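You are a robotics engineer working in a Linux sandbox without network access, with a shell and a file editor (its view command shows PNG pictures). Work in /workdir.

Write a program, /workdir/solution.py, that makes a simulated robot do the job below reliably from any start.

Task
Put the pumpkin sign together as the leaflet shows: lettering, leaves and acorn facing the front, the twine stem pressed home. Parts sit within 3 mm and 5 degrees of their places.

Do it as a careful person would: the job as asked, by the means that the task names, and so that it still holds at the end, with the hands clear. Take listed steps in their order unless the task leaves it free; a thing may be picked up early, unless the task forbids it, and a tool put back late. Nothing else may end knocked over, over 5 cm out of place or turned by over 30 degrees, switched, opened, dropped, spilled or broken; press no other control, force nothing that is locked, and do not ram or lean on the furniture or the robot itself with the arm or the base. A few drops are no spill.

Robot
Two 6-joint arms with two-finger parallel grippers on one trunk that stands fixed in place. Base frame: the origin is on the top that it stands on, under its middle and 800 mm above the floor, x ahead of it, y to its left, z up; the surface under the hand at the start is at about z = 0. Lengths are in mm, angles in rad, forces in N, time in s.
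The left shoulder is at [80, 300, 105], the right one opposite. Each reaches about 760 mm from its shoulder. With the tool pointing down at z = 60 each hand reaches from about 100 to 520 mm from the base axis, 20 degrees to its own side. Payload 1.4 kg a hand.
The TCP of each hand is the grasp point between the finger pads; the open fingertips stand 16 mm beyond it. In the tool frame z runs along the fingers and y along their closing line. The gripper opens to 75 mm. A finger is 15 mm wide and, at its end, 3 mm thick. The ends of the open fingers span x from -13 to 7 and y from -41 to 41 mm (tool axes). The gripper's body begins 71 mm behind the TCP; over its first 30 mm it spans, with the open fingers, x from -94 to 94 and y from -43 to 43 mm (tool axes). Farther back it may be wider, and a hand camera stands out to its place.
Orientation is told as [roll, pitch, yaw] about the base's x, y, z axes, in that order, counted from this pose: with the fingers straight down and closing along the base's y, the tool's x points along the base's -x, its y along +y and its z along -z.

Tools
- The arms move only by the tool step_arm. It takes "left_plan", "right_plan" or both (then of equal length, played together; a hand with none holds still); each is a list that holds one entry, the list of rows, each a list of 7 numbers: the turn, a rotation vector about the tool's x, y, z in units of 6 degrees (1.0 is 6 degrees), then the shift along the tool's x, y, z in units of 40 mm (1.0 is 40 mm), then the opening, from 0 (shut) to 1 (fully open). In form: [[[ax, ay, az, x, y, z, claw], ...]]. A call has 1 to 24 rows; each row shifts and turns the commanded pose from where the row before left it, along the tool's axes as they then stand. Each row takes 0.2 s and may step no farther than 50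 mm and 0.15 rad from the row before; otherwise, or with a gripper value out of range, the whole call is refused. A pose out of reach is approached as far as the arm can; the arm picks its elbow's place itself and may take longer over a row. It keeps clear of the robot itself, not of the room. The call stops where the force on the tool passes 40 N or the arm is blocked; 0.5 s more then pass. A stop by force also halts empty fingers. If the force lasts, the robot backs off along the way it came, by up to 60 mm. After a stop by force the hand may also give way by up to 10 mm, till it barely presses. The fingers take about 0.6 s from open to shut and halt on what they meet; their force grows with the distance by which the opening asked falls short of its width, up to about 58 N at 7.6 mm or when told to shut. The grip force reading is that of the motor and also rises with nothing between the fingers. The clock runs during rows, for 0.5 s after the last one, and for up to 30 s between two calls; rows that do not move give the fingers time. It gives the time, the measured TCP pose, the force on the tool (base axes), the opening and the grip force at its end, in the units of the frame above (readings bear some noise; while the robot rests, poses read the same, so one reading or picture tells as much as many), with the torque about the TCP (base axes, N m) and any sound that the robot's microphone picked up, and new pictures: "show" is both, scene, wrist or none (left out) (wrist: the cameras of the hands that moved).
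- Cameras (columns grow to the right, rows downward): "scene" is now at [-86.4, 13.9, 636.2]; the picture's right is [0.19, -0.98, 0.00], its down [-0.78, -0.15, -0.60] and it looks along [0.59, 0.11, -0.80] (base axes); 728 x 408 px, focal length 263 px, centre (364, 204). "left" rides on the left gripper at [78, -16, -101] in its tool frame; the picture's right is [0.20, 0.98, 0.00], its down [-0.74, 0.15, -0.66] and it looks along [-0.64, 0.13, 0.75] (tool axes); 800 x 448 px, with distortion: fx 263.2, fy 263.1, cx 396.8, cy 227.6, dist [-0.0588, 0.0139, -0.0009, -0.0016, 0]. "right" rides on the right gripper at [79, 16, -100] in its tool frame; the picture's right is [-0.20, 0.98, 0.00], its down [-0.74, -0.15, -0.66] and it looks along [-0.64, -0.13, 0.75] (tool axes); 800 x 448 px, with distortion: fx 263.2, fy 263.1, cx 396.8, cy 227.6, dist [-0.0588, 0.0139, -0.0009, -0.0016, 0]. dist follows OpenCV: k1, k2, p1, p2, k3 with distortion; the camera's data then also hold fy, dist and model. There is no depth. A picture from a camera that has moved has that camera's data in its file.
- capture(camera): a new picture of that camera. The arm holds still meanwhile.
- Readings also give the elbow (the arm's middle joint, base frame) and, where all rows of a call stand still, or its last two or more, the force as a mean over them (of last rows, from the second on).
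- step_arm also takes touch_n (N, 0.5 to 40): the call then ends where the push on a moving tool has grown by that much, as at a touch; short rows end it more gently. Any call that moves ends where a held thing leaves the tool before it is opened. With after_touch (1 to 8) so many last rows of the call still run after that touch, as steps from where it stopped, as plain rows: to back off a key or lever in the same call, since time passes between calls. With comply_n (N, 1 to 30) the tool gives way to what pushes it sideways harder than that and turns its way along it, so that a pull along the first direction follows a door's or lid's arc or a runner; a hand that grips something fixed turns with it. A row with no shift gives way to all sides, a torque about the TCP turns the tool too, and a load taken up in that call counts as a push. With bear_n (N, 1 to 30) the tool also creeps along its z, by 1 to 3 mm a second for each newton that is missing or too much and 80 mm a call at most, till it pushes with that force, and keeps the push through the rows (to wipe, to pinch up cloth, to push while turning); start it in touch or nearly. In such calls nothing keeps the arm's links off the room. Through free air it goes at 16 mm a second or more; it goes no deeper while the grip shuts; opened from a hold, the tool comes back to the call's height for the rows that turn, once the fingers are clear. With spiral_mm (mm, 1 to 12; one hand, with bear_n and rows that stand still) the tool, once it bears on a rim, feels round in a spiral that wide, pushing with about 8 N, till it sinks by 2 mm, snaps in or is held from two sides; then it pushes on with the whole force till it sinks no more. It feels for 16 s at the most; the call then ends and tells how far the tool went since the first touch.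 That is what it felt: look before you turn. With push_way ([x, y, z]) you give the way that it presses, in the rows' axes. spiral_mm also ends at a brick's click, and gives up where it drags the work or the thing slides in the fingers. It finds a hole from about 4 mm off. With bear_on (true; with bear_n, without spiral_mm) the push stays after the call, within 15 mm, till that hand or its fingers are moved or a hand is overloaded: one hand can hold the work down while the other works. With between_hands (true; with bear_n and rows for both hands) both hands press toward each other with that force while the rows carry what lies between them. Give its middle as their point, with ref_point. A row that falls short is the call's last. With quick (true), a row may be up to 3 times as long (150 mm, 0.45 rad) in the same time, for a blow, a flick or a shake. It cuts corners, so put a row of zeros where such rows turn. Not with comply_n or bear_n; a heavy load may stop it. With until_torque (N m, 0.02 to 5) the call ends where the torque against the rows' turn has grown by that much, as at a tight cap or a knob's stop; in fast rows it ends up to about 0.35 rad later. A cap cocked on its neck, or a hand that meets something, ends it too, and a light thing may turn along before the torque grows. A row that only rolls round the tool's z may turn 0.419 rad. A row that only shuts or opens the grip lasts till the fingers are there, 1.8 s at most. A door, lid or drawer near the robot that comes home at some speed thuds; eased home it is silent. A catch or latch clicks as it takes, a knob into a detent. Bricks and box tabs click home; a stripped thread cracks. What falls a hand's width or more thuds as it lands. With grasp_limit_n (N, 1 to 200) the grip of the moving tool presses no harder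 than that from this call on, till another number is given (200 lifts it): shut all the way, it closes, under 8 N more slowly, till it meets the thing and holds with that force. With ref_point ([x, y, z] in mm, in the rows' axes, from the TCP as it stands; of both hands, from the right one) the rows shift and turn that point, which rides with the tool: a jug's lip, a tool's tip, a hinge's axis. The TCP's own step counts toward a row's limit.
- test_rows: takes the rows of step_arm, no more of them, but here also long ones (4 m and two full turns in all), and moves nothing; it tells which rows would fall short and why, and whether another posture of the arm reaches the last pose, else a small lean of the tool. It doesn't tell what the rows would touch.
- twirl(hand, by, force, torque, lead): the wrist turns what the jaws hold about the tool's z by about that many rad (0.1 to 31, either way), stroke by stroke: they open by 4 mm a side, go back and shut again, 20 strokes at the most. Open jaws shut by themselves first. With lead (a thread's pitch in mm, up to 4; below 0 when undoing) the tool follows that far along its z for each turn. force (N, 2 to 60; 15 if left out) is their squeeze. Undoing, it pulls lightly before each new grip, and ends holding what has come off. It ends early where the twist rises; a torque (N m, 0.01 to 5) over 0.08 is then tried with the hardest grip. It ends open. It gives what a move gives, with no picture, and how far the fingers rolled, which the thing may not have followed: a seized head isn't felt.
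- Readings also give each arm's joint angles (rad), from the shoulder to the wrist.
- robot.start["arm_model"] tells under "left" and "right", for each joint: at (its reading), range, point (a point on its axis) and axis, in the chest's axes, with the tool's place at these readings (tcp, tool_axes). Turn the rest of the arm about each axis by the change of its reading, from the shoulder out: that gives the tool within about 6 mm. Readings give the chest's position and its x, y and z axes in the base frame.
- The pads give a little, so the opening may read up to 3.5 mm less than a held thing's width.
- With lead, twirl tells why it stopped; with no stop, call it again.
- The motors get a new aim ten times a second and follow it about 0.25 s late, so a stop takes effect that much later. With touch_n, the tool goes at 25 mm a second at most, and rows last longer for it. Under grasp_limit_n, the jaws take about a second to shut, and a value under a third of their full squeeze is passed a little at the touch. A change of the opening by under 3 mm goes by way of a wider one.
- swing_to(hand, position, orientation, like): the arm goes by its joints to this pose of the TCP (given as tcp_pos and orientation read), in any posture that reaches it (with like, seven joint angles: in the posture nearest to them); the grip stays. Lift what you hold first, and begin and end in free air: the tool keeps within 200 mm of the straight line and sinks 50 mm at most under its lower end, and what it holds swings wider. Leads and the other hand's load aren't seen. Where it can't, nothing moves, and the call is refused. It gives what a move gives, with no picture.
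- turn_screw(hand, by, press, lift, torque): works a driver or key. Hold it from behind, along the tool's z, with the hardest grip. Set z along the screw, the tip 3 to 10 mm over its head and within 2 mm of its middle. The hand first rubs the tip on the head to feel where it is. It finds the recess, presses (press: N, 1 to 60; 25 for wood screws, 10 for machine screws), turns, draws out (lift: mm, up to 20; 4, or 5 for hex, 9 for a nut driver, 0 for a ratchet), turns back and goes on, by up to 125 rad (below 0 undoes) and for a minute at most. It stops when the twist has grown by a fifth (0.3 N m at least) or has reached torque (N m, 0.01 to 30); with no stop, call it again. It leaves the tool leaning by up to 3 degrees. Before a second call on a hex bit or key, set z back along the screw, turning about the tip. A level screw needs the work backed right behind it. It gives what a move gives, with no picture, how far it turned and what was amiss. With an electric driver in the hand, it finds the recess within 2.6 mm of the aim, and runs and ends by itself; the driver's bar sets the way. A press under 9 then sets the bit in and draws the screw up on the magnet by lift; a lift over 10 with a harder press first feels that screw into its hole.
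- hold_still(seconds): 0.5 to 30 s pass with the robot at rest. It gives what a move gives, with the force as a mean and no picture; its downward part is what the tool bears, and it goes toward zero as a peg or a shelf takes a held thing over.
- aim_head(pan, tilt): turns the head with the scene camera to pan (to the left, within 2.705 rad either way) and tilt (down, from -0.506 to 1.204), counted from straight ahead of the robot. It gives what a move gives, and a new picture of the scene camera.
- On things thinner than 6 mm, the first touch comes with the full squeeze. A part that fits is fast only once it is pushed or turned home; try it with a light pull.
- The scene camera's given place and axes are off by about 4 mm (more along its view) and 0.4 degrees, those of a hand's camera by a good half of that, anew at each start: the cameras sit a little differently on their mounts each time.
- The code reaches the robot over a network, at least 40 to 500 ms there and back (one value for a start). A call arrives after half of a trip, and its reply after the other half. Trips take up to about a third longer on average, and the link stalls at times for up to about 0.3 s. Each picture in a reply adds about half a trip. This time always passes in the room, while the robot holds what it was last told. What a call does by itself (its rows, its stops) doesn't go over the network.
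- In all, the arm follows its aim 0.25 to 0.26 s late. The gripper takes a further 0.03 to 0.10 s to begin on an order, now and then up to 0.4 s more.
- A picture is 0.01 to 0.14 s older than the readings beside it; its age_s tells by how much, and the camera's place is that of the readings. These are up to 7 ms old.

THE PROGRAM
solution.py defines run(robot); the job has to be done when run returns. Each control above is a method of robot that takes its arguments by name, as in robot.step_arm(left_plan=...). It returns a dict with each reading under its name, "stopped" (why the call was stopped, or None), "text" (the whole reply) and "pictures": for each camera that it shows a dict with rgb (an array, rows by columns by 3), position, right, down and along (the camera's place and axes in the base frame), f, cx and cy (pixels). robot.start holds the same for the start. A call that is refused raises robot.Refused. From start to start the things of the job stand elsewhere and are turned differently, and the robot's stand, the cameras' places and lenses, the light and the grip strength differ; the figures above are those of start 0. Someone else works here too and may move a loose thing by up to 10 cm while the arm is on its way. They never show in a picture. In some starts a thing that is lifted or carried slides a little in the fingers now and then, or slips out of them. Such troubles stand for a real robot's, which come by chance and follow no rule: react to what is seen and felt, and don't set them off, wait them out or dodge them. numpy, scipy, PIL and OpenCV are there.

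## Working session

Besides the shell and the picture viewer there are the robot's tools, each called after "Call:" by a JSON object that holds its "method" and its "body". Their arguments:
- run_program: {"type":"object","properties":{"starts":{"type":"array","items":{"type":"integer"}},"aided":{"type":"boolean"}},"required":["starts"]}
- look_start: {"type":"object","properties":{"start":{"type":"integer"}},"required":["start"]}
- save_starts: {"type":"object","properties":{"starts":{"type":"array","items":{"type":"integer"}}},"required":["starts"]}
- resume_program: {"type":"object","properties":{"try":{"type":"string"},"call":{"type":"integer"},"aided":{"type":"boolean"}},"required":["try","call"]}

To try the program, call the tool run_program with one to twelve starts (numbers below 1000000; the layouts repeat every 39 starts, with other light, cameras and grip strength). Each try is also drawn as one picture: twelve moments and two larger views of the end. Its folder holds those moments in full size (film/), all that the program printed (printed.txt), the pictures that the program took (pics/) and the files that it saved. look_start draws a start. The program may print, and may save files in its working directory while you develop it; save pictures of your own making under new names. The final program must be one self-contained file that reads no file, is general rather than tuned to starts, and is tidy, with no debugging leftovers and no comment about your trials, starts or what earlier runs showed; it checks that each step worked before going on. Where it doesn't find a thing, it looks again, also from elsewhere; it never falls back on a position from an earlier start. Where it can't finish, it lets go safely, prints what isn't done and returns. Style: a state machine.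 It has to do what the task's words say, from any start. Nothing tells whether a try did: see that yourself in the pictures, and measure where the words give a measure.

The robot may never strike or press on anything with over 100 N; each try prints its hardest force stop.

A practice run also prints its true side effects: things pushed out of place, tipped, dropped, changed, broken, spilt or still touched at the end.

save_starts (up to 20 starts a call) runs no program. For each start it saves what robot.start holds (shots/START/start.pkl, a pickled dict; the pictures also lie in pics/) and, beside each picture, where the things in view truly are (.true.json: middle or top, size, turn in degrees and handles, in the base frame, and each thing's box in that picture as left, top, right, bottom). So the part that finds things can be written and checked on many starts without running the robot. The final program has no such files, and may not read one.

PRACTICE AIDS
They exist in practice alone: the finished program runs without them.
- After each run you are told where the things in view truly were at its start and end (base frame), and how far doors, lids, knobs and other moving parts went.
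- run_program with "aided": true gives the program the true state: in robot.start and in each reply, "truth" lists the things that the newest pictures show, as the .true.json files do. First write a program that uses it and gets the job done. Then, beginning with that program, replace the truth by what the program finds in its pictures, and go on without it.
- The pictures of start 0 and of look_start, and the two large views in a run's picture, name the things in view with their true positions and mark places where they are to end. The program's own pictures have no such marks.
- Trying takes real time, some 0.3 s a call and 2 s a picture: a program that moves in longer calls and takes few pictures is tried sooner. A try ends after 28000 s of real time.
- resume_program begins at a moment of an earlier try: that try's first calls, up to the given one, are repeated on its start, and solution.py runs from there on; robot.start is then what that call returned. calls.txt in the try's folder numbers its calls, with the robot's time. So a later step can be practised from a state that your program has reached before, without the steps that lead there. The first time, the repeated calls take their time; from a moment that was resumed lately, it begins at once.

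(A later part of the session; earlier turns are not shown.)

```bash
cd /workdir; ls runs | grep ^026; grep -n -E "STATE|TROUBLE|!!|take|misfit" runs/026_start175/log.txt | grep -v misfit | head -120
```

```text
026_start153
026_start154
026_start155
026_start160
026_start162
026_start166
026_start171
026_start175
026_start176
026_start181
026_start189
026_start190
1:   0   0 STATE wake None
4:   9  17 STATE survey None
24:  35 109 STATE lay_out None
34:  35 109 STATE choose None
35:  35 109 STATE move_aside acorn spray
44:  57 174 take left acorn spray width 4.6 6 miss [ 0.04 -0.64 -3.15 -0.    0.   -0.01]
48:  63 179 STATE deliver acorn spray
53:  75 195 STATE choose acorn spray
54:  75 195 STATE fetch foot
62:  92 222 take left foot width 29.3 29.5 miss [ 0.55  0.56  0.14 -0.    0.    0.  ]
66:  97 226 STATE deliver foot
72: 111 244 STATE choose foot
73: 111 244 STATE fetch board
82: 138 290 take right board width 17.6 18 miss [-0.4   0.5   0.25 -0.    0.    0.  ]
87: 145 295 STATE deliver board
89: 145 295 STATE insert board
347: 464 575 TROUBLE the board does not go in
348: 464 575 STATE recover board
350: 475 601 STATE choose board
351: 475 601 STATE deliver board
353: 475 601 STATE insert board
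416: 555 685 STATE press board
432: 571 700 STATE release board
436: 578 708 STATE choose board
438: 578 708 STATE adjust board
441: 583 725 STATE choose board
443: 583 725 STATE fetch stem
451: 599 755 take right stem width 18.9 20 miss [-0.09  0.25  0.5   0.   -0.    0.  ]
455: 606 760 STATE deliver stem
458: 606 760 STATE insert stem
484: 640 803 STATE press stem
488: 645 808 !! None snap False
497: 652 813 STATE release stem
501: 659 821 STATE choose stem
504: 659 821 STATE fetch acorn spray
509: 670 846 TROUBLE the acorn spray is not where it was
510: 670 846 STATE recover acorn spray
511: 674 856 STATE choose acorn spray
514: 674 856 STATE fetch acorn spray
517: 678 862 STATE move_aside acorn spray
525: 693 891 take left acorn spray width 6.3 5 miss [ 0.08  0.41  0.44 -0.   -0.   -0.  ]
529: 699 895 STATE deliver acorn spray
534: 711 912 STATE choose acorn spray
537: 711 912 STATE fetch acorn spray
545: 726 938 take left acorn spray width 6.3 5 miss [0.01 0.42 0.39 0.01 0.   0.  ]
549: 732 942 STATE deliver acorn spray
563: 758 982 take right acorn spray width 3.9 5 miss [-0.54 -1.04 -0.1   0.01 -0.   -0.  ]
566: 765 988 STATE deliver acorn spray
570: 765 988 STATE insert acorn spray
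588: 785 1026 TROUBLE the acorn spray or the board is not where it should be
589: 785 1026 STATE recover acorn spray
591: 794 1050 STATE choose acorn spray
592: 794 1050 STATE deliver acorn spray
596: 794 1050 STATE insert acorn spray
629: 837 1119 STATE press acorn spray
638: 845 1126 STATE release acorn spray
642: 852 1134 STATE choose acorn spray
646: 852 1134 STATE fetch leaf spray
654: 867 1162 take right leaf spray width 5.9 5 miss [ 0.38  0.65 -0.81 -0.   -0.   -0.  ]
658: 873 1166 STATE deliver leaf spray
663: 873 1166 STATE insert leaf spray
691: 902 1203 STATE press leaf spray
699: 910 1209 STATE release leaf spray
703: 917 1218 STATE choose leaf spray
708: 917 1218 STATE review None
713: 931 1248 STATE choose None
718: 931 1248 STATE finish None
```

```bash
cd /workdir; sed -n 73,150p runs/026_start175/log.txt; echo ...; sed -n 340,445p runs/026_start175/log.txt
```

```text
 111 244 STATE fetch board
 116 254    look 24 left board:0.85/0.21/1.9 rest:0.94/0.42/2.0 
 116 254 pick (np.float64(1.4286082981953925), 'right', 18)
 121 269    look 25 right board:0.82/0.18/0.9 rest:1.00/0.52/1.0 
 126 279    look 26 right board:0.96/0.23/2.2 leafl:1.00/0.64/1.7 
 129 282       settle 3 1.5 [ 1.28 -0.35 -0.12]
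 131 283    look 27 right board:0.92/0.25/1.1 
 134 286       settle 3 1.5 [ 1.21  0.46 -0.97]
 137 289       settle 3 1.2 [-0.49  0.34  0.34]
 138 290 take right board width 17.6 18 miss [-0.4   0.5   0.25 -0.    0.    0.  ]
 142 294       settle 1 2.5 [ 0.43  0.49 -1.16]
 142 294 lifted [ 0.43  0.49 27.84] [-0.8 -2.6 -2.8] 17.6
 144 295    look 28 right board:0.76/0.20/9.4 
 145 295    look 29 scene foot:0.99/0.54/0.1 leafl:0.99/0.57/0.2 rest:1.00/0.53/0.0 board:0.94/0.15/10.9 tray:0.87/0.38/0.0 
 145 295 STATE deliver board
 145 295 deliver 3.0
 145 295 STATE insert board
 146 295    look 30 scene foot:1.00/0.55/0.0 leafl:0.98/0.56/0.2 rest:1.00/0.51/0.0 board:0.95/0.17/0.1 tray:0.88/0.38/0.0 
 149 304    look 31 right board:0.77/0.21/6.7 leafl:1.00/0.66/2.9 
 150 304    look 32 scene leafl:1.00/0.79/0.6 board:0.84/0.16/4.9 foot:0.99/0.47/0.3 rest:1.00/0.59/0.4 
 152 308       settle 1 3 [-0.31  1.3   2.77]
 154 314 watcher [150.11  13.34 113.65]
 156 315    look 33 left foot:0.73/0.12/2.1 acorn:0.64/0.15/1.4 board:0.84/0.28/5.5 
 157 315    look 34 scene leafl:1.00/0.74/0.1 board:0.94/0.22/0.3 foot:0.99/0.50/0.0 rest:1.00/0.55/0.0 tray:0.86/0.24/0.0 
 158 315    look 35 left foot:0.75/0.13/0.1 acorn:0.67/0.14/0.1 board:0.85/0.27/0.1 
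 159 315    look 36 right board:0.72/0.21/0.6 
 159 315    at [-4.63 -1.39 48.46] [0.42 0.95 0.16] [-0.2  1.2 -1.1]
 160 320       settle 1 1.5 [ 0.75  0.83 -0.7 ]
 162 321    look 37 left foot:0.67/0.00/0.4 acorn:0.65/0.15/0.4 board:0.89/0.31/0.3 
 163 321    look 38 right board:0.76/0.21/0.2 leafl:0.92/0.42/0.4 
 163 321    at [-1.04  0.57 30.23] [-0.08 -0.03 -0.04] [-0.5 -0.2  0.9]
 165 324       settle 2 0.6 [0.21 0.33 1.24]
 167 326    look 39 left foot:0.67/-0.02/0.3 acorn:0.67/0.16/0.4 board:0.96/0.31/0.5 
 168 326    look 40 right board:0.78/0.21/0.2 leafl:0.82/0.40/0.4 
 168 326    at [-0.98  0.04 24.31] [-0.18  0.23  0.27] [ 0.   3.2 -1.6]
 170 329       settle 2 0.6 [ 0.25 -0.01  0.27]
 172 330    discover foot 0.49 0.02 0.33 [100.24  36.04  25.01] [-0.  0.  1.]
 172 330    look 41 left acorn:0.65/0.15/0.3 board:0.87/0.30/1.5 MISSED foot
 173 330    look 42 right board:0.76/0.20/0.1 leafl:0.93/0.48/0.3 
 173 330    at [-0.04  1.51 22.78] [ 0.03 -0.02 -0.41] [ 0.7  0.1 -0.1]
 178 336       settle 5 0.6 [-0.49  0.31  0.62]
 180 337    look 43 left foot:0.67/-0.02/0.3 acorn:0.63/0.15/0.6 board:0.97/0.32/1.1 
 181 337    look 44 right board:0.74/0.20/0.1 leafl:0.74/0.42/0.3 
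 181 337    at [-1.02 -0.48 24.04] [0.01 0.28 0.17] [ 0.   1.2 -2.9]
 182 340   down -0.5 [-1.64  0.8  21.79] [0. 0.] [ 0.3 -1.7  1.7]
 183 341   down 2 [-0.96  0.84 20.64] [ 0.66 -0.32] [ 0.8  3.2 -0.6]
 184 341   down 4.5 [-2.07  0.86 20.27] [ 1.04 -0.66] [-0.3  0.1 -0.6]
 185 342   down 7 [-2.29  0.47 20.25] [ 1.87 -1.  ] [1.5 2.8 0.5]
 186 343   down 7 [-2.58  1.07 19.98] [ 2.78 -1.19] [ 1.   0.4 -2.3]
 187 344   down 7 [-1.51 -1.16 19.83] [ 3.82 -1.62] [ 2.4  2.4 -1.1]
 188 345   down 7 [ 1.17 -0.36 17.88] [ 4.   -1.15] [ 0.5  4.5 -1. ]
 189 345   down 7 [-0.64 -0.57 17.86] [ 3.53 -1.01] [-2.6 -4.6 -3.9]
 190 346   down 7 [-0.17 -2.03 17.51] [ 3.79 -0.78] [ 2.6  3.4 -2.5]
 191 347   down 7 [ 0.39 -0.18 17.61] [3.86 0.03] [-1.8  1.5 -1.7]
 192 348   down 7 [-0.39 -1.03 17.6 ] [3.7 0.1] [-1.9 -5.6 -3.2]
 193 349   down 7 [ 1.76 -0.79 18.08] [3.86 0.51] [ 1.5  3.9 -1.3]
 194 349   down 7 [-0.25 -0.51 17.7 ] [3.15 0.83] [-2.5  0.5 -2.8]
 195 350   down 7 [-0.61 -2.02 17.14] [3.26 1.04] [ 0.7 -2.8  2.5]
 197 351    look 45 left foot:0.62/-0.03/0.5 acorn:0.65/0.14/0.6 board:0.86/0.22/1.0 
 198 351    look 46 right board:0.73/0.21/1.4 leafl:0.93/0.54/1.3 
 198 351    at [-1.95 -2.55 18.21] [-0.06  1.23  0.49] [ 1.  -3.6  1. ]
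 203 357       settle 5 0.6 [-0.05  0.52  0.62]
 205 358    look 47 left foot:0.68/-0.02/0.3 acorn:0.64/0.13/0.4 board:0.92/0.30/1.1 
 206 358    look 48 right board:0.72/0.21/0.2 leafl:0.78/0.47/0.3 
 206 358    at [-0.79  0.36 24.03] [0.15 0.14 0.04] [-0.1 -1.4 -3. ]
 212 365       settle 6 0.6 [ 1.07 -0.67 -1.36]
 214 366    look 49 left foot:0.69/-0.02/0.2 acorn:0.64/0.14/0.2 board:0.89/0.29/1.8 
 215 366    look 50 right board:0.74/0.21/0.1 leafl:0.95/0.55/0.3 
 215 366    at [ 0.85 -0.89 20.68] [-0.32 -0.11 -0.04] [ 0.9  1.9 -0.8]
 221 372       settle 6 0.6 [-0.74 -0.66 -0.91]
 223 373    look 51 left foot:0.67/-0.02/0.2 acorn:0.61/0.15/0.4 board:0.92/0.30/0.7 
 224 373    look 52 right board:0.68/0.20/0.1 leafl:0.93/0.53/0.2 
 224 373    at [ 0.09 -0.46 22.35] [ 0.01 -0.01  0.01] [ 0.3 -0.1 -3.5]
 225 376   down -0.5 [ 0.22  0.19 20.46] [ 0.81 -0.58] [ 1.7  3.1 -0.4]
 226 377   down 2 [ 0.8  -1.05 18.8 ] [ 0.72 -0.66] [0.8 0.  1.6]
 227 377   down 4.5 [-0.87 -0.7  18.3 ] [ 0.4  -0.24] [ 0.2 -3.4  1.5]
 228 378   down 7 [-1.56 -0.07 18.09] [0.75 0.04] [-0.9 -3.6  5.2]
 229 379   down 7 [-1.54  0.02 18.05] [1.37 0.07] [-1.2 -3.2  2. ]
...
 458 572   down 7 [-0.51 -2.19 17.72] [ 2.66 -0.85] [-1.7 -4.4 -3.4]
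 459 573   down 7 [ 0.62 -0.89 18.16] [ 2.86 -0.62] [ 2.6  6.5 -2.3]
 460 573   down 7 [ 0.45 -0.35 18.21] [ 2.62 -0.9 ] [-1.1 -0.3 -3.3]
 461 574   down 7 [-1.35 -2.6  17.5 ] [ 2.44 -1.4 ] [ 2.3 -2.8 -1.9]
 463 575    look 99 left foot:0.79/0.01/0.4 acorn:0.66/0.16/0.1 board:0.96/0.30/2.3 
 464 575    look 100 right board:0.73/0.21/1.0 leafl:1.00/0.49/1.5 
 464 575    at [-0.08 -0.33 18.69] [ 0.59  0.32 -0.35] [ 0.1 -1.7 -0.6]
 464 575 TROUBLE the board does not go in
 464 575 STATE recover board
 475 601    look 101 left foot:0.97/0.44/0.7 tray:0.81/0.16/0.9 leafl:1.00/0.80/1.7 
 475 601 STATE choose board
 475 601 STATE deliver board
 475 601 deliver 3.0
 475 601 STATE insert board
 479 610    look 102 scene leafl:0.99/0.80/0.1 foot:0.99/0.52/0.0 tray:0.96/0.40/0.1 rest:1.00/0.58/0.1 board:0.64/0.11/0.6 
 482 617    look 103 right board:0.63/0.21/0.9 leafl:1.00/0.64/1.1 
 483 617    look 104 scene leafl:0.98/0.79/0.1 board:0.94/0.20/1.2 foot:0.98/0.46/0.0 rest:1.00/0.59/0.0 
 485 621       settle 1 3 [-0.35 -1.14  0.24]
 487 627 watcher [126.42 -25.51 128.52]
 489 628    look 105 left foot:0.75/0.20/0.9 acorn:0.68/0.24/1.1 board:0.83/0.31/2.4 
 490 628    look 106 scene leafl:1.00/0.72/0.1 board:0.95/0.23/0.4 foot:0.98/0.49/0.3 rest:0.99/0.54/0.0 tray:0.95/0.39/0.0 
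 491 628    look 107 left foot:0.74/0.19/0.1 acorn:0.65/0.20/0.1 board:0.84/0.30/0.1 
 492 628    look 108 right board:0.73/0.19/3.3 
 492 628    at [ 1.7  -2.19 42.44] [-0.28 -0.32 -0.17] [-0.5 -0.1  0.3]
 494 633       settle 2 1.5 [-0.48  0.75  1.44]
 496 635    look 109 left foot:0.73/0.10/0.4 board:0.86/0.33/0.7 acorn:0.65/0.23/0.6 
 497 635    look 110 right board:0.76/0.20/0.2 
 497 635    at [-1.17 -0.62 32.89] [-0.19  0.4   0.12] [-1.5 -1.5 -1. ]
 503 641       settle 6 0.6 [ 1.19 -2.08 -2.01]
 505 642    look 111 left foot:0.78/0.03/0.3 acorn:0.69/0.24/0.3 board:0.81/0.27/0.8 
 506 642    look 112 right board:0.75/0.21/0.1 
 506 642    at [ 1.3   0.89 20.84] [-0.2  -0.25 -0.26] [ 0.8  1.2 -4.2]
 507 644       settle 1 0.6 [-0.47  0.06  0.75]
 509 645    look 113 left foot:0.66/0.08/0.3 acorn:0.68/0.21/0.4 board:0.92/0.31/0.2 
 510 645    look 114 right board:0.78/0.20/0.0 
 510 645    at [-0.22 -0.38 23.4 ] [-0.    0.14  0.29] [-2.  -2.6 -3.4]
 511 648   down -0.5 [-2.17  0.85 23.36] [0. 0.] [ 1.1 -0.4  1.6]
 512 649   down 2 [-0.74  0.97 21.26] [ 0.87 -0.34] [ 0.1  3.  -1.6]
 513 649   down 4.5 [-2.18  0.14 19.86] [ 1.17 -0.73] [ 0.3 -0.9  1.9]
 514 650   down 7 [-1.66  0.3  19.18] [ 2.04 -0.78] [0.3 1.3 0.6]
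 515 651   down 7 [-1.74  0.32 18.72] [ 2.7 -0.9] [-1.3 -0.7  0.5]
 516 652   down 7 [-0.49 -1.69 17.5 ] [ 3.4  -1.03] [ 3.2  2.9 -2.1]
 517 653   down 7 [ 0.51  0.4  17.77] [ 3.59 -0.35] [ 0.   4.3 -1.5]
 518 653   down 7 [-0.03 -1.27 17.66] [ 3.39 -0.51] [-2.  -6.9 -3.4]
 519 654   down 7 [ 0.39 -1.31 17.89] [ 3.4 -0. ] [ 2.   3.8 -1.8]
 520 655   down 7 [ 1.31  0.09 17.63] [3.24 0.52] [-2.4  0.2  0.6]
 521 656   down 7 [-1.16 -1.43 18.01] [2.72 0.49] [-2.  -7.8  1.9]
 522 657   down 7 [ 0.47 -0.1  17.42] [3.18 1.06] [-0.3  0.5 -2.7]
 523 658   down 7 [-0.04  0.92 17.76] [2.99 1.1 ] [-1.1 -4.6  1.5]
 524 659   down 7 [-0.53 -1.12 17.69] [3.01 0.73] [-0.2 -4.4 -1.8]
 526 660    look 115 left foot:0.73/0.04/0.7 acorn:0.71/0.24/0.7 board:0.88/0.28/2.5 
 527 660    look 116 right board:0.77/0.19/0.1 leafl:1.00/0.64/0.3 
 527 660    at [-0.6  -0.36 19.37] [0.13 1.24 0.37] [-1.1 -4.  -0.5]
 531 665       settle 4 0.6 [0.15 0.5  0.99]
 533 666    look 117 left foot:0.71/0.11/0.2 board:0.98/0.31/0.6 acorn:0.69/0.23/0.2 
 534 666    look 118 right board:0.75/0.19/0.1 
 534 666    at [-0.91 -0.11 23.97] [0.01 0.23 0.13] [ 1.5  2.  -2.6]
 537 670       settle 3 0.6 [0.08 0.26 0.43]
 539 671    look 119 left foot:0.75/0.09/0.2 board:0.95/0.31/0.4 acorn:0.69/0.22/0.3 
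 540 671    look 120 right board:0.74/0.20/0.0 
 540 671    at [-0.23  0.26 22.98] [-0.02  0.04 -0.16] [ 1.2  1.6 -2.7]
 541 673   down -0.5 [-1.97  1.11 24.5 ] [ 0.8  -0.65] [ 0.7 -0.8  0.6]
 542 674   down 2 [ 0.86 -0.07 19.55] [ 1.59 -1.1 ] [0.3 1.1 1.2]
 543 675   down 4.5 [-0.59  0.21 19.27] [ 1.25 -1.07] [ 0.4 -1.1  1.2]
 544 676   down 7 [-1.18  0.45 19.03] [ 1.49 -1.15] [-1.5 -1.7  0.7]
 545 676   down 7 [-1.26  1.18 18.92] [ 1.96 -1.33] [-1.6 -3.1  2.1]
 546 677   down 7 [-1.11 -0.53 18.28] [ 2.46 -1.8 ] [2.6 0.7 1.6]
 547 678   down 7 [ 0.87  0.62 17.36] [ 2.9  -1.59] [-0.4  6.3 -3.6]
 548 679   down 7 [ 0.48 -0.14 13.95] [ 2.56 -1.84] [-1.9 -3.4 -3.5]
 550 680    look 121 left foot:0.77/0.03/0.2 acorn:0.70/0.22/0.3 board:0.90/0.25/1.0 
 551 680    look 122 right board:0.72/0.18/0.5 leafl:0.98/0.53/1.1 
 551 680    at [ 0.59 -0.62 14.7 ] [-0.14  0.1   0.02] [-1.  -2.9 -3.9]
 552 683   in 11.7 [-0.22  0.46 11.86] [-0.4 -0.1  1. ]
 553 683   in 8.7 [-0.38 -0.73 10.17] [-0.1 -1.1  2.9]
 554 684   in 5.7 [-1.08  0.25  6.97] [-0.3 -1.6  2.2]
 555 685   in 2.7 [-1.28  0.22  6.45] [-1.3 -2.   2.9]
 555 685 STATE press board
 557 686    look 123 left foot:0.80/0.05/0.2 acorn:0.72/0.22/0.2 board:0.91/0.29/1.4 
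 558 686    look 124 right board:0.76/0.18/0.7 leafl:0.99/0.50/2.5 
 558 686    at [0.09 0.44 7.61] [ 0.45 -1.04  0.71] [-1.1 -1.5  2.4]
 560 691   push 3 [-0.55  1.18  0.65] [-1.6 -1.5  7.5]
 562 692    look 125 left board:0.64/0.23/1.7 acorn:0.70/0.23/0.3 foot:0.68/-0.05/0.2 
 563 692    look 126 right board:0.67/0.17/0.8 leafl:0.97/0.53/2.7 
 563 692    at [0.11 1.61 2.21] [-0.09 -0.03  0.64] [-2.  -1.4  6.7]
 564 695   push 6 [0.27 1.51 0.88] [0.2 2.7 5.3]
 566 696    look 127 left board:0.69/0.27/1.7 acorn:0.74/0.25/0.1 foot:0.74/0.01/0.1 
 567 696    look 128 right board:0.68/0.18/1.5 
 567 696    at [-0.34  1.53  2.47] [0.45 0.3  0.53] [0.9 1.9 6.2]
 568 699   push 9 [ 2.32 -0.26 -4.35] [ 2.6  0.4 11.9]
 570 700    look 129 left board:0.73/0.27/7.1 foot:0.72/0.01/0.1 acorn:0.71/0.22/0.1 
 571 700    look 130 right board:0.66/0.19/1.9 leafl:1.00/0.51/1.7 
 571 700    at [-1.07  1.3   2.27] [0.52 0.57 0.54] [ 2.1  1.5 10.9]
 571 700 STATE release board
 577 708    look 131 left board:0.74/0.25/1.9 foot:0.84/0.08/0.2 acorn:0.72/0.24/0.2 
 578 708    look 132 right board:0.69/0.22/4.8 leafl:1.00/0.64/7.1 
 578 708    at [ 1.21 -0.31  2.08] [-0.26 -0.63 -0.21] [-0.1  3.   0.4]
 578 708 STATE choose board
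 578 708    misfit board [ 1.21 -0.31  2.08] 0.71
 578 708 STATE adjust board
 583 725    look 133 left board:0.91/0.25/3.4 foot:0.96/0.48/3.2 tray:0.89/0.42/4.2 leafl:0.87/0.62/3.7 rest:0.98/0.15/1.7 
 583 725    misfit board [ 0.83 -0.26  1.74] 0.42
 583 725 STATE choose board
 583 725    misfit board [ 0.83 -0.26  1.74] 0.42
 583 725 STATE fetch stem
 588 739    look 134 right leafl:1.00/0.65/2.4 acorn:0.73/0.12/3.0 rest:0.83/0.48/4.2 tray:1.00/0.83/2.3 stem:0.91/0.48/2.3 
 588 739 pick (np.float64(2.88), 'right', 20)
```

```bash
cd /workdir; cat src/40_belief.py src/50_vision.py
```

```text
# ---------------------------------------------------------------- what is known, and how well

def sigmas(shifts, turns):
    """The covariance of a step with these deviations (one number, or one for each axis)."""
    return np.diag(np.r_[shifts * np.ones(3), turns * np.ones(3)] ** 2)


def sigmas_about(pivot, shifts, turns):
    """The same for a step along and about the axes of pivot, a pose in the body's frame."""
    return adjoint(pivot) @ sigmas(shifts, turns) @ adjoint(pivot).T


class Belief:
    """A Kalman filter over joint offsets, camera mounts and the things' poses, six unknowns each."""

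    def __init__(self):
        self.cov = np.zeros((0, 0))
        self.owners = []

    def reserve(self, cov, correct):
        """Adds six unknowns; correct(step) applies what is learnt about them."""
        self.cov = block_diag(self.cov, cov)
        self.owners.append(correct)
        return slice(len(self.cov) - 6, len(self.cov))

    def rows(self, slot=slice(0, 0)):
        H = np.zeros((6, len(self.cov)))
        H[:, slot] = np.eye(6)[:, :slot.stop - slot.start]
        return H

    def spread(self, H):
        return H @ self.cov @ H.T

    def redefine(self, slot, H, noise):
        """The unknowns in slot become H times all the unknowns, plus noise."""
        F = np.eye(len(self.cov))
        F[slot] = H
        self.cov = F @ self.cov @ F.T
        self.cov[slot, slot] += noise

    def learn(self, H, information, pull):
        """Takes in a measurement of H times the unknowns; pull is information times its value."""
        shared = self.cov @ H.T
        gain = shared @ np.linalg.inv(np.eye(6) + information @ H @ shared)
        for correct, step in zip(self.owners, (gain @ pull).reshape(-1, 6)):
            correct(step)
        self.cov = self.cov - gain @ information @ shared.T
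        self.cov = (self.cov + self.cov.T) / 2


class Body:
    """Something with an uncertain pose, fixed to a parent or, without one, to the table."""

    def __init__(self, belief, parent, local, cov):
        self.belief, self.parent, self.local = belief, parent, local
        self.slot = belief.reserve(cov, self.correct)

    def correct(self, step):
        self.local = self.local @ nudge(step)

    def pose(self):
        return self.parent.pose() @ self.local if self.parent else self.local

    def rides_on(self, other):
        return self.parent is not None and (self.parent is other or self.parent.rides_on(other))

    def sway(self):
        """How the pose, in its own axes, depends on the unknowns."""
        own = self.belief.rows(self.slot)
        return own + adjoint(inv(self.local)) @ self.parent.sway() if self.parent else own

    def seen_from(self, other):
        """The pose relative to another body, and how it depends on the unknowns."""
        if other is None:
            return self.pose(), self.sway()
        T = inv(other.pose()) @ self.pose()
        return T, self.sway() - adjoint(inv(T)) @ other.sway()

    def fix_to(self, parent, cov):
        """From now on it rides with parent; cov is how much it may have moved in the change."""
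        self.local, H = self.seen_from(parent)
        self.parent = parent
        self.belief.redefine(self.slot, H, cov)

    def loosen(self, cov):
        self.fix_to(self.parent, cov)

    def restart(self, T, cov, host=None):
        """Forgets the past: it stands at T, in the frame of its host if it has one."""
        self.parent, self.local = host, T
        self.belief.redefine(self.slot, self.belief.rows(), cov)

    def assume(self, T, cov, host=None):
        """Takes in that it stands at T, in the host's frame if there is one."""
        now, H = self.seen_from(host)
        information = np.linalg.inv(cov)
        self.belief.learn(H, information, information @ step_between(now, T))


class Thing(Body):
    """A thing of the job.

    Its play is how far it may shift unseen where it now is, its flops are the grasps that have failed on it,
    and graze is how far the fingers may brush other things to get at it.
    """

    def __init__(self, belief, name, shape):
        super().__init__(belief, None, np.eye(4), sigmas(1, 0.01))
        self.name, self.shape, self.known, self.play = name, shape, False, sigmas(1, 0.01)
        self.flops, self.graze, self.dropped_at = [], 0.0, None

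    def reverse(self):
        """Swaps the names of the two ends of a thing that looks the same either way round."""
        self.local = self.local @ turned(2, math.pi)
        self.belief.redefine(self.slot, adjoint(turned(2, math.pi)) @ self.belief.rows(self.slot), 0)

    def middle(self):
        return carry(self.pose(), self.shape.middle)

    def bottom(self):
        return carry(self.pose(), self.shape.points)[:, 2].min()


# ---------------------------------------------------------------- seeing

CONTRAST = np.array([[0.577, 0.577, 0.577], [1.4, -1.4, 0], [0.8, 0.8, -1.6]], np.float32)

# Redness and blueness against the table's, how far they may stray, and the range of brightness.
# Cream comes twice, as it looks browner in the shade.
TINTS = [(GREY, -0.28, 0.235, 0.055, -0.9, 0.75), (TAN, -0.17, 0.015, 0.05, -1.0, 1.3),
         (BROWN, -0.03, 0.04, 0.05, -1.3, -0.15), (TWINE, -0.085, -0.105, 0.045, -0.8, 0.7),
         (BLUE, -0.61, 0.56, 0.15, -1.9, 0.5), (PAPER, -0.295, 0.26, 0.05, 0.4, 1.6),
         (CREAM, -0.28, 0.185, 0.045, -0.3, 1.6), (CREAM, -0.2, 0.135, 0.035, -0.3, 0.6)]


class Camera(Body):
    """A camera on an arm, or on the head."""

    def __init__(self, belief, name, picture, arm=None):
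        axes = Rotation.from_matrix(np.c_[picture["right"], picture["down"], picture["along"]])
        T = frame(axes.as_matrix(), picture["position"])
        if arm:
            super().__init__(belief, arm, inv(arm.reading) @ T, sigmas(2.2, 0.003))
        else:
            super().__init__(belief, None, T, sigmas(4, 0.007))
        self.name, self.wood, self.woods = name, np.array([0.45, -0.35, 4.3]), []
        self.focal = np.array([picture["f"], picture.get("fy", picture["f"])])
        self.centre = np.array([picture["cx"], picture["cy"]])
        self.size = np.array(picture["rgb"].shape[1::-1])
        self.distortion = picture.get("dist", (0, 0, 0, 0, 0))

    def project(self, points):
        """Pixels of points in the camera's frame."""
        k1, k2, p1, p2, k3 = self.distortion
        depth = np.maximum(points[..., 2], 1)
        x, y = np.clip(points[..., 0] / depth, -4, 4), np.clip(points[..., 1] / depth, -4, 4)
        r = x * x + y * y
        scale = 1 + r * (k1 + r * (k2 + r * k3)) + 2 * p1 * y + 2 * p2 * x
        return np.stack([x * scale + p2 * r, y * scale + p1 * r], -1) * self.focal + self.centre

    def shows(self, points, border=6):
        pixels = self.project(points)
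        return (points[..., 2] > 25) & np.all((pixels > border) & (pixels < self.size - border), -1)

    def note_wood(self, shades):
        """Keeps the table's colour up to date; all other colours are judged against it."""
        x, y = grid(np.arange(100, 600, 6), np.arange(-650, 650, 6))
        points = carry(inv(self.pose()), np.c_[x, y, 0 * x])
        pixels = self.project(points[self.shows(points)]).astype(int)
        found = shades[pixels[:, 1], pixels[:, 0]]
        self.woods.append(found[(found[:, 0] - found[:, 1] > 0.5) & (found[:, 0] > 0.25) & (found[:, 2] > 3.4)])
        if sum(map(len, self.woods)) > 50:
            self.wood = np.median(np.concatenate(self.woods), 0)


def shades_of(rgb):
    """Redness, blueness and brightness, on a log scale."""
    red, green, blue = np.moveaxis(np.log(rgb + 2), -1, 0)
    return np.stack([red - green, blue - green, green], -1)


def blurred(image, sigma):
    return cv2.GaussianBlur(image, (0, 0), sigma)


def sample(image, pixels):
    pixels = pixels.astype(np.float32)
    return cv2.remap(image, pixels[..., 0], pixels[..., 1], cv2.INTER_LINEAR)


class Sighting(NamedTuple):
    """A fitted pose; support is the share of its edges that the picture shows where they belong."""
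    pose: np.ndarray
    information: np.ndarray
    pull: np.ndarray
    support: float
    rating: float
    length: float
    share: float

    def quality(self):
        return self.support + self.rating / self.length

    def plausible(self):
        return self.support > 0.62 or (self.support > 0.5 and self.quality() > 0.7)

    def convincing(self):
        return self.share > 0.4 and self.support > 0.65 and self.quality() > 0.88


NOT_IN_SIGHT = Sighting(np.eye(4), np.zeros((6, 6)), np.zeros(6), 0.0, 0.0, 1.0, 0.0)


class Marks:
    """Points on a mesh's visible edges, with their outward normals in the picture."""

    def __init__(self, view, mesh, T, spacing):
        camera = view.camera
        places, ways, faces, outline = mesh.edges(inv(T)[:3, 3], spacing / camera.focal[0])
        points, corners = carry(T, places), carry(T, mesh.corners)
        own = ~hidden(points, corners)
        keep = own & camera.shows(points)
        keep[keep] = ~view.blocked(points[keep])
        self.share = keep.sum() / max(own.sum(), 1)
        places, ways, faces, outline, points = (a[keep] for a in (places, ways, faces, outline, points))
        pixels = camera.project(points)
        normals = unit(camera.project(carry(T, places + 0.1 * ways)) - pixels)[:, ::-1] * (1, -1)
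        inward = camera.project(corners[faces].mean(1)) - pixels
        normals *= np.where(np.sum(normals * inward, 1) > 0, -1, 1)[:, None]
        beside = points + np.c_[normals, 0 * faces] * points[:, 2:] * 1.5 / camera.focal[0]
        free = outline & ~hidden(beside * 3, corners)
        keep = free | ~np.isin(mesh.materials[faces], (CREAM, BLUE, DARK))
        self.places, self.normals, self.free = places[keep], normals[keep], free[keep]
        self.materials, self.spacing = mesh.materials[faces][keep], spacing

    def slopes(self, camera, T):
        """How far each point moves along its normal, in pixels, for a step of the pose."""
        steps = np.diag([0.01] * 3 + [1e-4] * 3)
        moved = camera.project(carry(T @ nudge(steps), self.places)) - camera.project(carry(T, self.places))
        return np.sum(moved * self.normals, -1).T / steps.diagonal()


class View:
    """A picture, valid until the robot moves. Poses are in the camera's frame."""

    def __init__(self, camera, picture, room):
        rgb = picture["rgb"].astype(np.float32)
        self.camera, self.room, self.random = camera, room, room.random
        self.image = blurred(rgb, 0.6) @ CONTRAST.T
        shades = shades_of(blurred(rgb, 0.8))
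        camera.note_wood(shades)
        red, blue, bright = np.moveaxis(shades - camera.wood.astype(np.float32), -1, 0)
        tints = np.zeros((DARK + 1,) + red.shape, np.float32)
        for material, redness, blueness, stray, dimmest, brightest in TINTS:
            beyond = np.maximum(np.maximum(dimmest - bright, bright - brightest), 0) / 0.25
            unlike = ((red - redness) ** 2 + (blue - blueness) ** 2) / stray ** 2 + beyond ** 2
            tints[material] = np.maximum(tints[material], np.exp(-unlike / 2))
        self.tints, self.levels = tints, {}
        self.meshes, self.balls = [], np.zeros((0, 4))
        self.seen, self.missed = {}, set()

    def level(self, blur):
        """Edge directions (as doubled angles) and colour classes at one degree of blur."""
        if blur not in self.levels:
            image = blurred(self.image, blur * 0.8)
            slope = (cv2.Sobel(image, -1, 1, 0) + 1j * cv2.Sobel(image, -1, 0, 1)) * (0.5 + blur) / 8
            faint = 3 + 0.035 * image[..., 0]
            edges = np.sum(slope ** 2, -1) / (np.sum(np.abs(slope) ** 2, -1) + faint ** 2)
            edges[[0, -1]] = edges[:, [0, -1]] = 0
            self.levels[blur] = edges, np.array([blurred(tint, blur * 0.7) for tint in self.tints])
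        return self.levels[blur]

    def attend(self, subject, astray=False):
        """Notes what may stand in front of the subject: the arms and the other things, less its riders if astray."""
        back, balls = inv(self.camera.pose()), []
        self.meshes = [(thing.shape, back @ thing.pose()) for thing in self.room.things.values()
                       if thing.known and thing is not subject and not (astray and thing.rides_on(subject))]
        for arm in self.room.arms:
            T = back @ arm.pose()
            self.meshes.append((PALM, T))
            if arm is not subject:
                self.meshes += [(FINGERS[side], T @ shift(y=side * arm.width / 2)) for side in FINGERS]
            centres, radii = arm.balls(arm.joints(), arm.width)
            big = radii > 22
            balls.append(np.c_[carry(back, centres[big]), radii[big]])
        balls = np.concatenate(balls)
        self.balls = balls[np.linalg.norm(balls[:, :3], axis=1) > balls[:, 3] + 5]

    def blocked(self, points):
        ranges, rays = np.linalg.norm(points, axis=1), unit(points)
        along = rays @ self.balls[:, :3].T
        near = np.sum(self.balls[:, :3] ** 2, 1) - along ** 2 < self.balls[:, 3] ** 2
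        covered = (near & (along > 0) & (along < ranges[:, None])).any(1)
        for mesh, T in self.meshes:
            middle = carry(T, mesh.middle)
            reach = np.clip(rays @ middle, 0, ranges)
            near = ~covered & (np.linalg.norm(rays * reach[:, None] - middle, axis=1) < mesh.radius)
            if near.any():
                covered[near] = hidden(points[near], carry(T, mesh.corners))
        return covered

    def rate(self, marks, poses, blur):
        """How well the picture bears out the marks at each pose, as a length of edge in pixels."""
        edges, tints = self.level(blur)
        pixels = self.camera.project(carry(poses, marks.places)) + 0.5

        def cells(offset):
            columns, rows = np.moveaxis((pixels + offset * marks.normals).astype(int), -1, 0)
            return np.clip(rows, 0, edges.shape[0] - 1), np.clip(columns, 0, edges.shape[1] - 1)

        edge = np.maximum((edges[cells(0)] * (marks.normals @ (1, -1j)) ** 2).real, 0)
        inside, outside = (tints[(marks.materials, *cells(side * (blur + 1)))] for side in (-1, 1))
        coloured = marks.free & (marks.materials < BROWN)
        worth = np.where(coloured, edge * (0.3 + 0.4 * inside) + 0.7 * inside - 0.5 * outside - 0.35, 0.7 * edge - 0.3)
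        return worth.sum(-1) * marks.spacing

    def search(self, mesh, T, cov, count=300, blurs=(4, 4, 4, 2, 2, 1)):
        """The best pose near T that a shrinking cloud of guesses finds, and its rating."""
        marks = Marks(self, mesh, T, max(2.0, 0.07 * self.camera.focal[0] * mesh.radius / np.linalg.norm(T[:3, 3])))
        if len(marks.places) < 8:
            return T, -math.inf
        slopes, prior = marks.slopes(self.camera, T), np.linalg.inv(cov)
        grip, best = slopes.T @ slopes / len(slopes), np.zeros((1, 6))
        for turn, blur in enumerate(blurs):
            spread = np.linalg.inv(prior + grip / (0.55 * blur) ** 2) if turn else cov * 1.5
            steps = self.random.normal(size=(count * (1 if turn else 3), 6)) @ np.linalg.cholesky(spread).T
            steps = np.r_[best, steps + best[self.random.integers(len(best), size=len(steps))]]
            rating = self.rate(marks, T @ nudge(steps), blur)
            rating -= np.sum(steps @ prior * steps, 1) * 0.003 * len(slopes) * marks.spacing
            best = steps[np.argsort(-rating)[:count // 25 + 1]]
        return T @ nudge(best[0]), rating.max()

    def offsets(self, marks, T, reach):
        """For each mark, how far along its normal the likeliest edge lies, and how clear that is."""
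        steps = np.arange(-reach - 1, reach + 1.01, 0.5)
        line = self.camera.project(carry(T, marks.places))[:, None] + steps[:, None] * marks.normals[:, None]
        aside = marks.normals[:, None, ::-1] * (1, -1)
        profile = sum(sample(self.image, line + k * aside) for k in (-1, 0, 1)) / 3
        slope = np.linalg.norm(profile[:, 2:] - profile[:, :-2], axis=2)
        before, peak, after, steps = slope[:, :-2], slope[:, 1:-1], slope[:, 2:], steps[2:-2]
        clear = peak / (2.5 + 0.02 * profile[:, 2:-2, 0])
        score = np.where((peak >= after) & (peak > before), np.sqrt(clear), 0) * np.exp(-(steps / reach) ** 2)
        for material in set(marks.materials[marks.free]) - {PLAIN, DARK}:
            some = marks.free & (marks.materials == material)
            inside, outside = (sample(self.tints[material], line[some, 2:-2] + side * marks.normals[some, None])
                               for side in (-2, 2))
            score[some] *= 1 + 0.7 * (inside - outside)
        pick = np.arange(len(score)), score.argmax(1)
        bend = np.minimum(before[pick] - 2 * peak[pick] + after[pick], -1e-6)
        offsets = steps[pick[1]] + np.clip(0.25 * (before[pick] - after[pick]) / bend, -0.25, 0.25)
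        return offsets, np.clip((clear[pick] - 0.7) / 1.5, 0, 1) * (score[pick] > 0)

    def fit(self, mesh, guess, T, cov, reaches=(4, 3, 3, 2, 2)):
        """Pulls the mesh from guess onto the picture's edges, held back by the prior (T, cov)."""
        prior = np.linalg.inv(cov)
        for reach in reaches:
            marks = Marks(self, mesh, guess, 2.0 if mesh.radius * 4 < np.linalg.norm(guess[:3, 3]) else 3.0)
            if len(marks.places) < 12:
                return NOT_IN_SIGHT
            offsets, clear = self.offsets(marks, guess, reach)
            slopes = np.c_[marks.slopes(self.camera, guess), marks.free]
            behind, step = step_between(guess, T), np.zeros(7)
            for _ in range(3):
                misses = offsets - slopes @ step
                weights = clear / (1 + (misses / (0.3 * reach)) ** 2) * marks.spacing / 2.5
                information = (slopes.T * weights) @ slopes + np.diag([0] * 6 + [12])
                pull = (slopes.T * weights) @ offsets
                step = np.linalg.solve(information + block_diag(prior, 0), pull + np.r_[prior @ behind, 0])
            guess = guess @ nudge(step[:6])
        swell = information[:6, 6] / information[6, 6]
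        information, pull = information[:6, :6] - np.outer(swell, information[6, :6]), pull[:6] - swell * pull[6]
        support = np.mean((np.abs(offsets - slopes @ step) < 0.9) * np.minimum(2 * clear, 1))
        return Sighting(guess, information, pull - information @ step[:6], support,
                        float(self.rate(marks, guess, 1)), len(marks.places) * marks.spacing, marks.share)

    def sight(self, body, mesh, play=0.0, guess=None):
        """Fits the mesh near where the body is expected."""
        T, H = body.seen_from(self.camera)
        cov = body.belief.spread(H) + sigmas(0.1, 0.001) + play
        return self.fit(mesh, self.search(mesh, T, cov)[0] if guess is None else guess, T, cov)

    def learn(self, body, sighting):
        T, H = body.seen_from(self.camera)
        flaws = sigmas(3, 0.015) if body.name == "leaflet" else sigmas(0.12, 0.002)
        soften = np.linalg.inv(np.eye(6) + sighting.information @ flaws)
        pull = sighting.pull + sighting.information @ step_between(T, sighting.pose)
        body.belief.learn(H, soften @ sighting.information, soften @ pull)
        self.seen[body] = sighting
        self.missed.discard(body)

    def check_fingers(self):
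        """Learns from the empty fingers how the camera sits on its hand."""
        arm = self.camera.parent
        self.attend(arm)
        sighting = self.sight(arm, finger_pair(arm.width))
        if sighting.plausible():
            self.learn(arm, sighting)

    def expected(self, thing):
        """The marks of a thing where it is thought to be."""
        self.attend(thing)
        return Marks(self, thing.shape, thing.seen_from(self.camera)[0], 4)

    def follow(self, thing, rival):
        """Learns from a thing that is where it was, or has shifted within its play. Tells whether it is missed.

        A shift must fit better than staying put, and better than the quality rival.
        """
        marks = self.expected(thing)
        if marks.share < 0.2 or len(marks.places) < 18:
            return False
        still, shifted = self.sight(thing, thing.shape), self.sight(thing, thing.shape, thing.play)
        better = shifted.rating > still.rating + 0.05 * still.length + 8 or not still.plausible()
        if better and shifted.convincing() and shifted.quality() > rival:
            thing.loosen(thing.play)
            self.learn(thing, shifted)
        elif still.plausible():
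            self.learn(thing, still)
        elif marks.share > 0.5 and rival < 0.88:
            self.missed.add(thing)
        return thing in self.missed

    def regain(self, thing, rival):
        """Looks for a held thing that has slid or swung round between the pads."""
        arm, shape = thing.parent, thing.shape
        tool = arm.seen_from(self.camera)[0]
        cov = thing.belief.spread(thing.seen_from(self.camera)[1]) + 3 * thing.play
        swings = tool @ shift(z=8) @ turned(1, np.arange(-6, 7) / 4) @ shift(z=-8) @ thing.local
        swings = sorted(swings, key=lambda T: -self.search(shape, T, cov, 100, (4, 4))[1])[:3]
        best = max((self.fit(shape, self.search(shape, T, cov)[0], T, cov) for T in swings), key=lambda each: each.rating)
        log("   regain", thing.name, best.support, best.quality(), best.share, step_between(thing.local, inv(tool) @ best.pose))
        if best.convincing() and best.quality() > max(rival, self.sight(thing, shape).quality() + 0.25):
            thing.restart(inv(tool) @ best.pose, 3 * thing.play, arm)
            self.learn(thing, best)

    def spots(self, thing, count):
        """Points on the rays where the thing's colour gathers, the likeliest first."""
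        habit, cell = HABITS[thing.name], 4
        x, y = np.meshgrid(np.arange(40, 720, cell), np.arange(-700, 700, cell), indexing="ij")
        places = np.stack([x, y, 0 * x + max(habit.anchor[2], 25)], -1)
        points = carry(inv(self.camera.pose()), places)
        tint = sample(self.level(1)[1][habit.material], self.camera.project(points)) * self.camera.shows(points, 1)
        self.attend(thing, True)
        tint[tint > 0.1] *= ~self.blocked(points[tint > 0.1])
        response = blurred(tint, 0.3 * habit.size / cell) - blurred(tint, 0.9 * habit.size / cell)
        window = np.ones((int(0.3 * habit.size / cell) * 2 + 1,) * 2)
        peaks = (response == cv2.dilate(response, window)) & (response > 0.04)
        peaks[peaks] = ((box_gaps(places[peaks], *self.room.bounds()) > -20)
                        & (self.room.from_leaflet(thing, places[peaks]) > 28 * (habit.material == CREAM)))
        return places[peaks][np.argsort(-response[peaks])[:count]]

    def figure(self, thing):
        """The mesh to look for: the thing's own, with the board if that stands in it."""
        return LADEN[thing.name] if self.room.things["board"].parent is thing else thing.shape

    def guess(self, thing, spot, finalists=12):
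        """Tries the thing at a spot in all its stances. Gives the best (sighting, stance, covariance)."""
        habit, mesh, here = HABITS[thing.name], self.figure(thing), self.camera.pose()
        self.attend(thing, True)
        doubt, eye, seeds = thing.belief.spread(self.camera.sway()), here[:3, 3], []
        for level, T in itertools.product(self.room.levels(thing), habit.stances):
            anchor = carry(T, habit.anchor)
            place = eye + (spot - eye) * (anchor[2] + level - eye[2]) / (spot[2] - eye[2])
            T = frame(p=place - anchor) @ T
            if not self.room.bears(thing, T, level):
                continue
            own, common = habit.looseness(T, 0.15 * habit.size, 0.2), adjoint(inv(T) @ here)
            cov = own + common @ doubt @ common.T
            seeds.append((self.search(mesh, inv(here) @ T, cov, 40, (4,))[1], T, own, cov))
        found = []
        for _, T, own, cov in sorted(seeds, key=lambda seed: -seed[0])[:finalists]:
            start = inv(here) @ T
            sighting = self.fit(mesh, self.search(mesh, start, cov)[0], start, cov)
            dots = carry(here @ sighting.pose, thing.shape.dots)
            if sighting is not NOT_IN_SIGHT and self.room.from_leaflet(thing, dots).min() > -3:
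                found.append((sighting, T, own))
        return max(found, key=lambda guess: guess[0].rating, default=(NOT_IN_SIGHT, None, None))

    def discover(self, thing, spots):
        """Looks for the thing at the spots, whichever way it lies. Tells whether it is there."""
        habit = HABITS[thing.name]
        for sighting, stance, cov in sorted((self.guess(thing, spot) for spot in spots), key=lambda each: -each[0].rating)[:1]:
            log("   discover", thing.name, sighting.support, sighting.rating / sighting.length, sighting.share, carry(self.camera.pose() @ sighting.pose, habit.anchor), (self.camera.pose() @ sighting.pose)[2, :3])
            if sighting.convincing():
                thing.restart(nearest_stance(stance, self.camera.pose() @ sighting.pose, habit.anchor), cov)
                thing.known, thing.play = True, habit.looseness(thing.pose(), 6, 0.12)
                again = self.sight(thing, self.figure(thing), guess=sighting.pose)
                self.learn(thing, again if again.plausible() else sighting)
                return True
        return False


def nearest_stance(stance, T, anchor):
    """The stance, slid and turned on the table to where T is."""
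    turn = T[:3, :3] @ stance[:3, :3].T
    stance = turned(2, math.atan2(turn[1, 0] - turn[0, 1], turn[0, 0] + turn[1, 1])) @ stance
    return frame(p=(carry(T, anchor) - carry(stance, anchor)) * (1, 1, 0)) @ stance
```

```bash
cd /workdir; cat dev/show.py | head -40; python dev/show.py 026_start175 43:foot:2 47:foot:2 121:foot:2 101:foot:2
```

```text
exec(open('/workdir/dev/replay.py').read())
run=sys.argv[1]; ims=[]
for a in sys.argv[2:]:
    n,*rest=a.split(':'); job,view,rgb=restore(run,int(n))
    if rest:
        t=[t for k,t in job.things.items() if k.startswith(rest[0])][0]; z=float(rest[1]) if len(rest)>1 else 3
        im=draw(view,rgb,job.things.values(),z,carry(t.pose(),t.shape.middle*(t.name!='stem')*(len(rest)<3)),(800,448))
    else: im=cv2.resize(draw(view,rgb,job.things.values(),2),(800,448),interpolation=cv2.INTER_AREA)
    cv2.putText(im,a,(5,20),0,.6,(255,255,0),2); ims.append(im)
save(grid_(ims,2))
```

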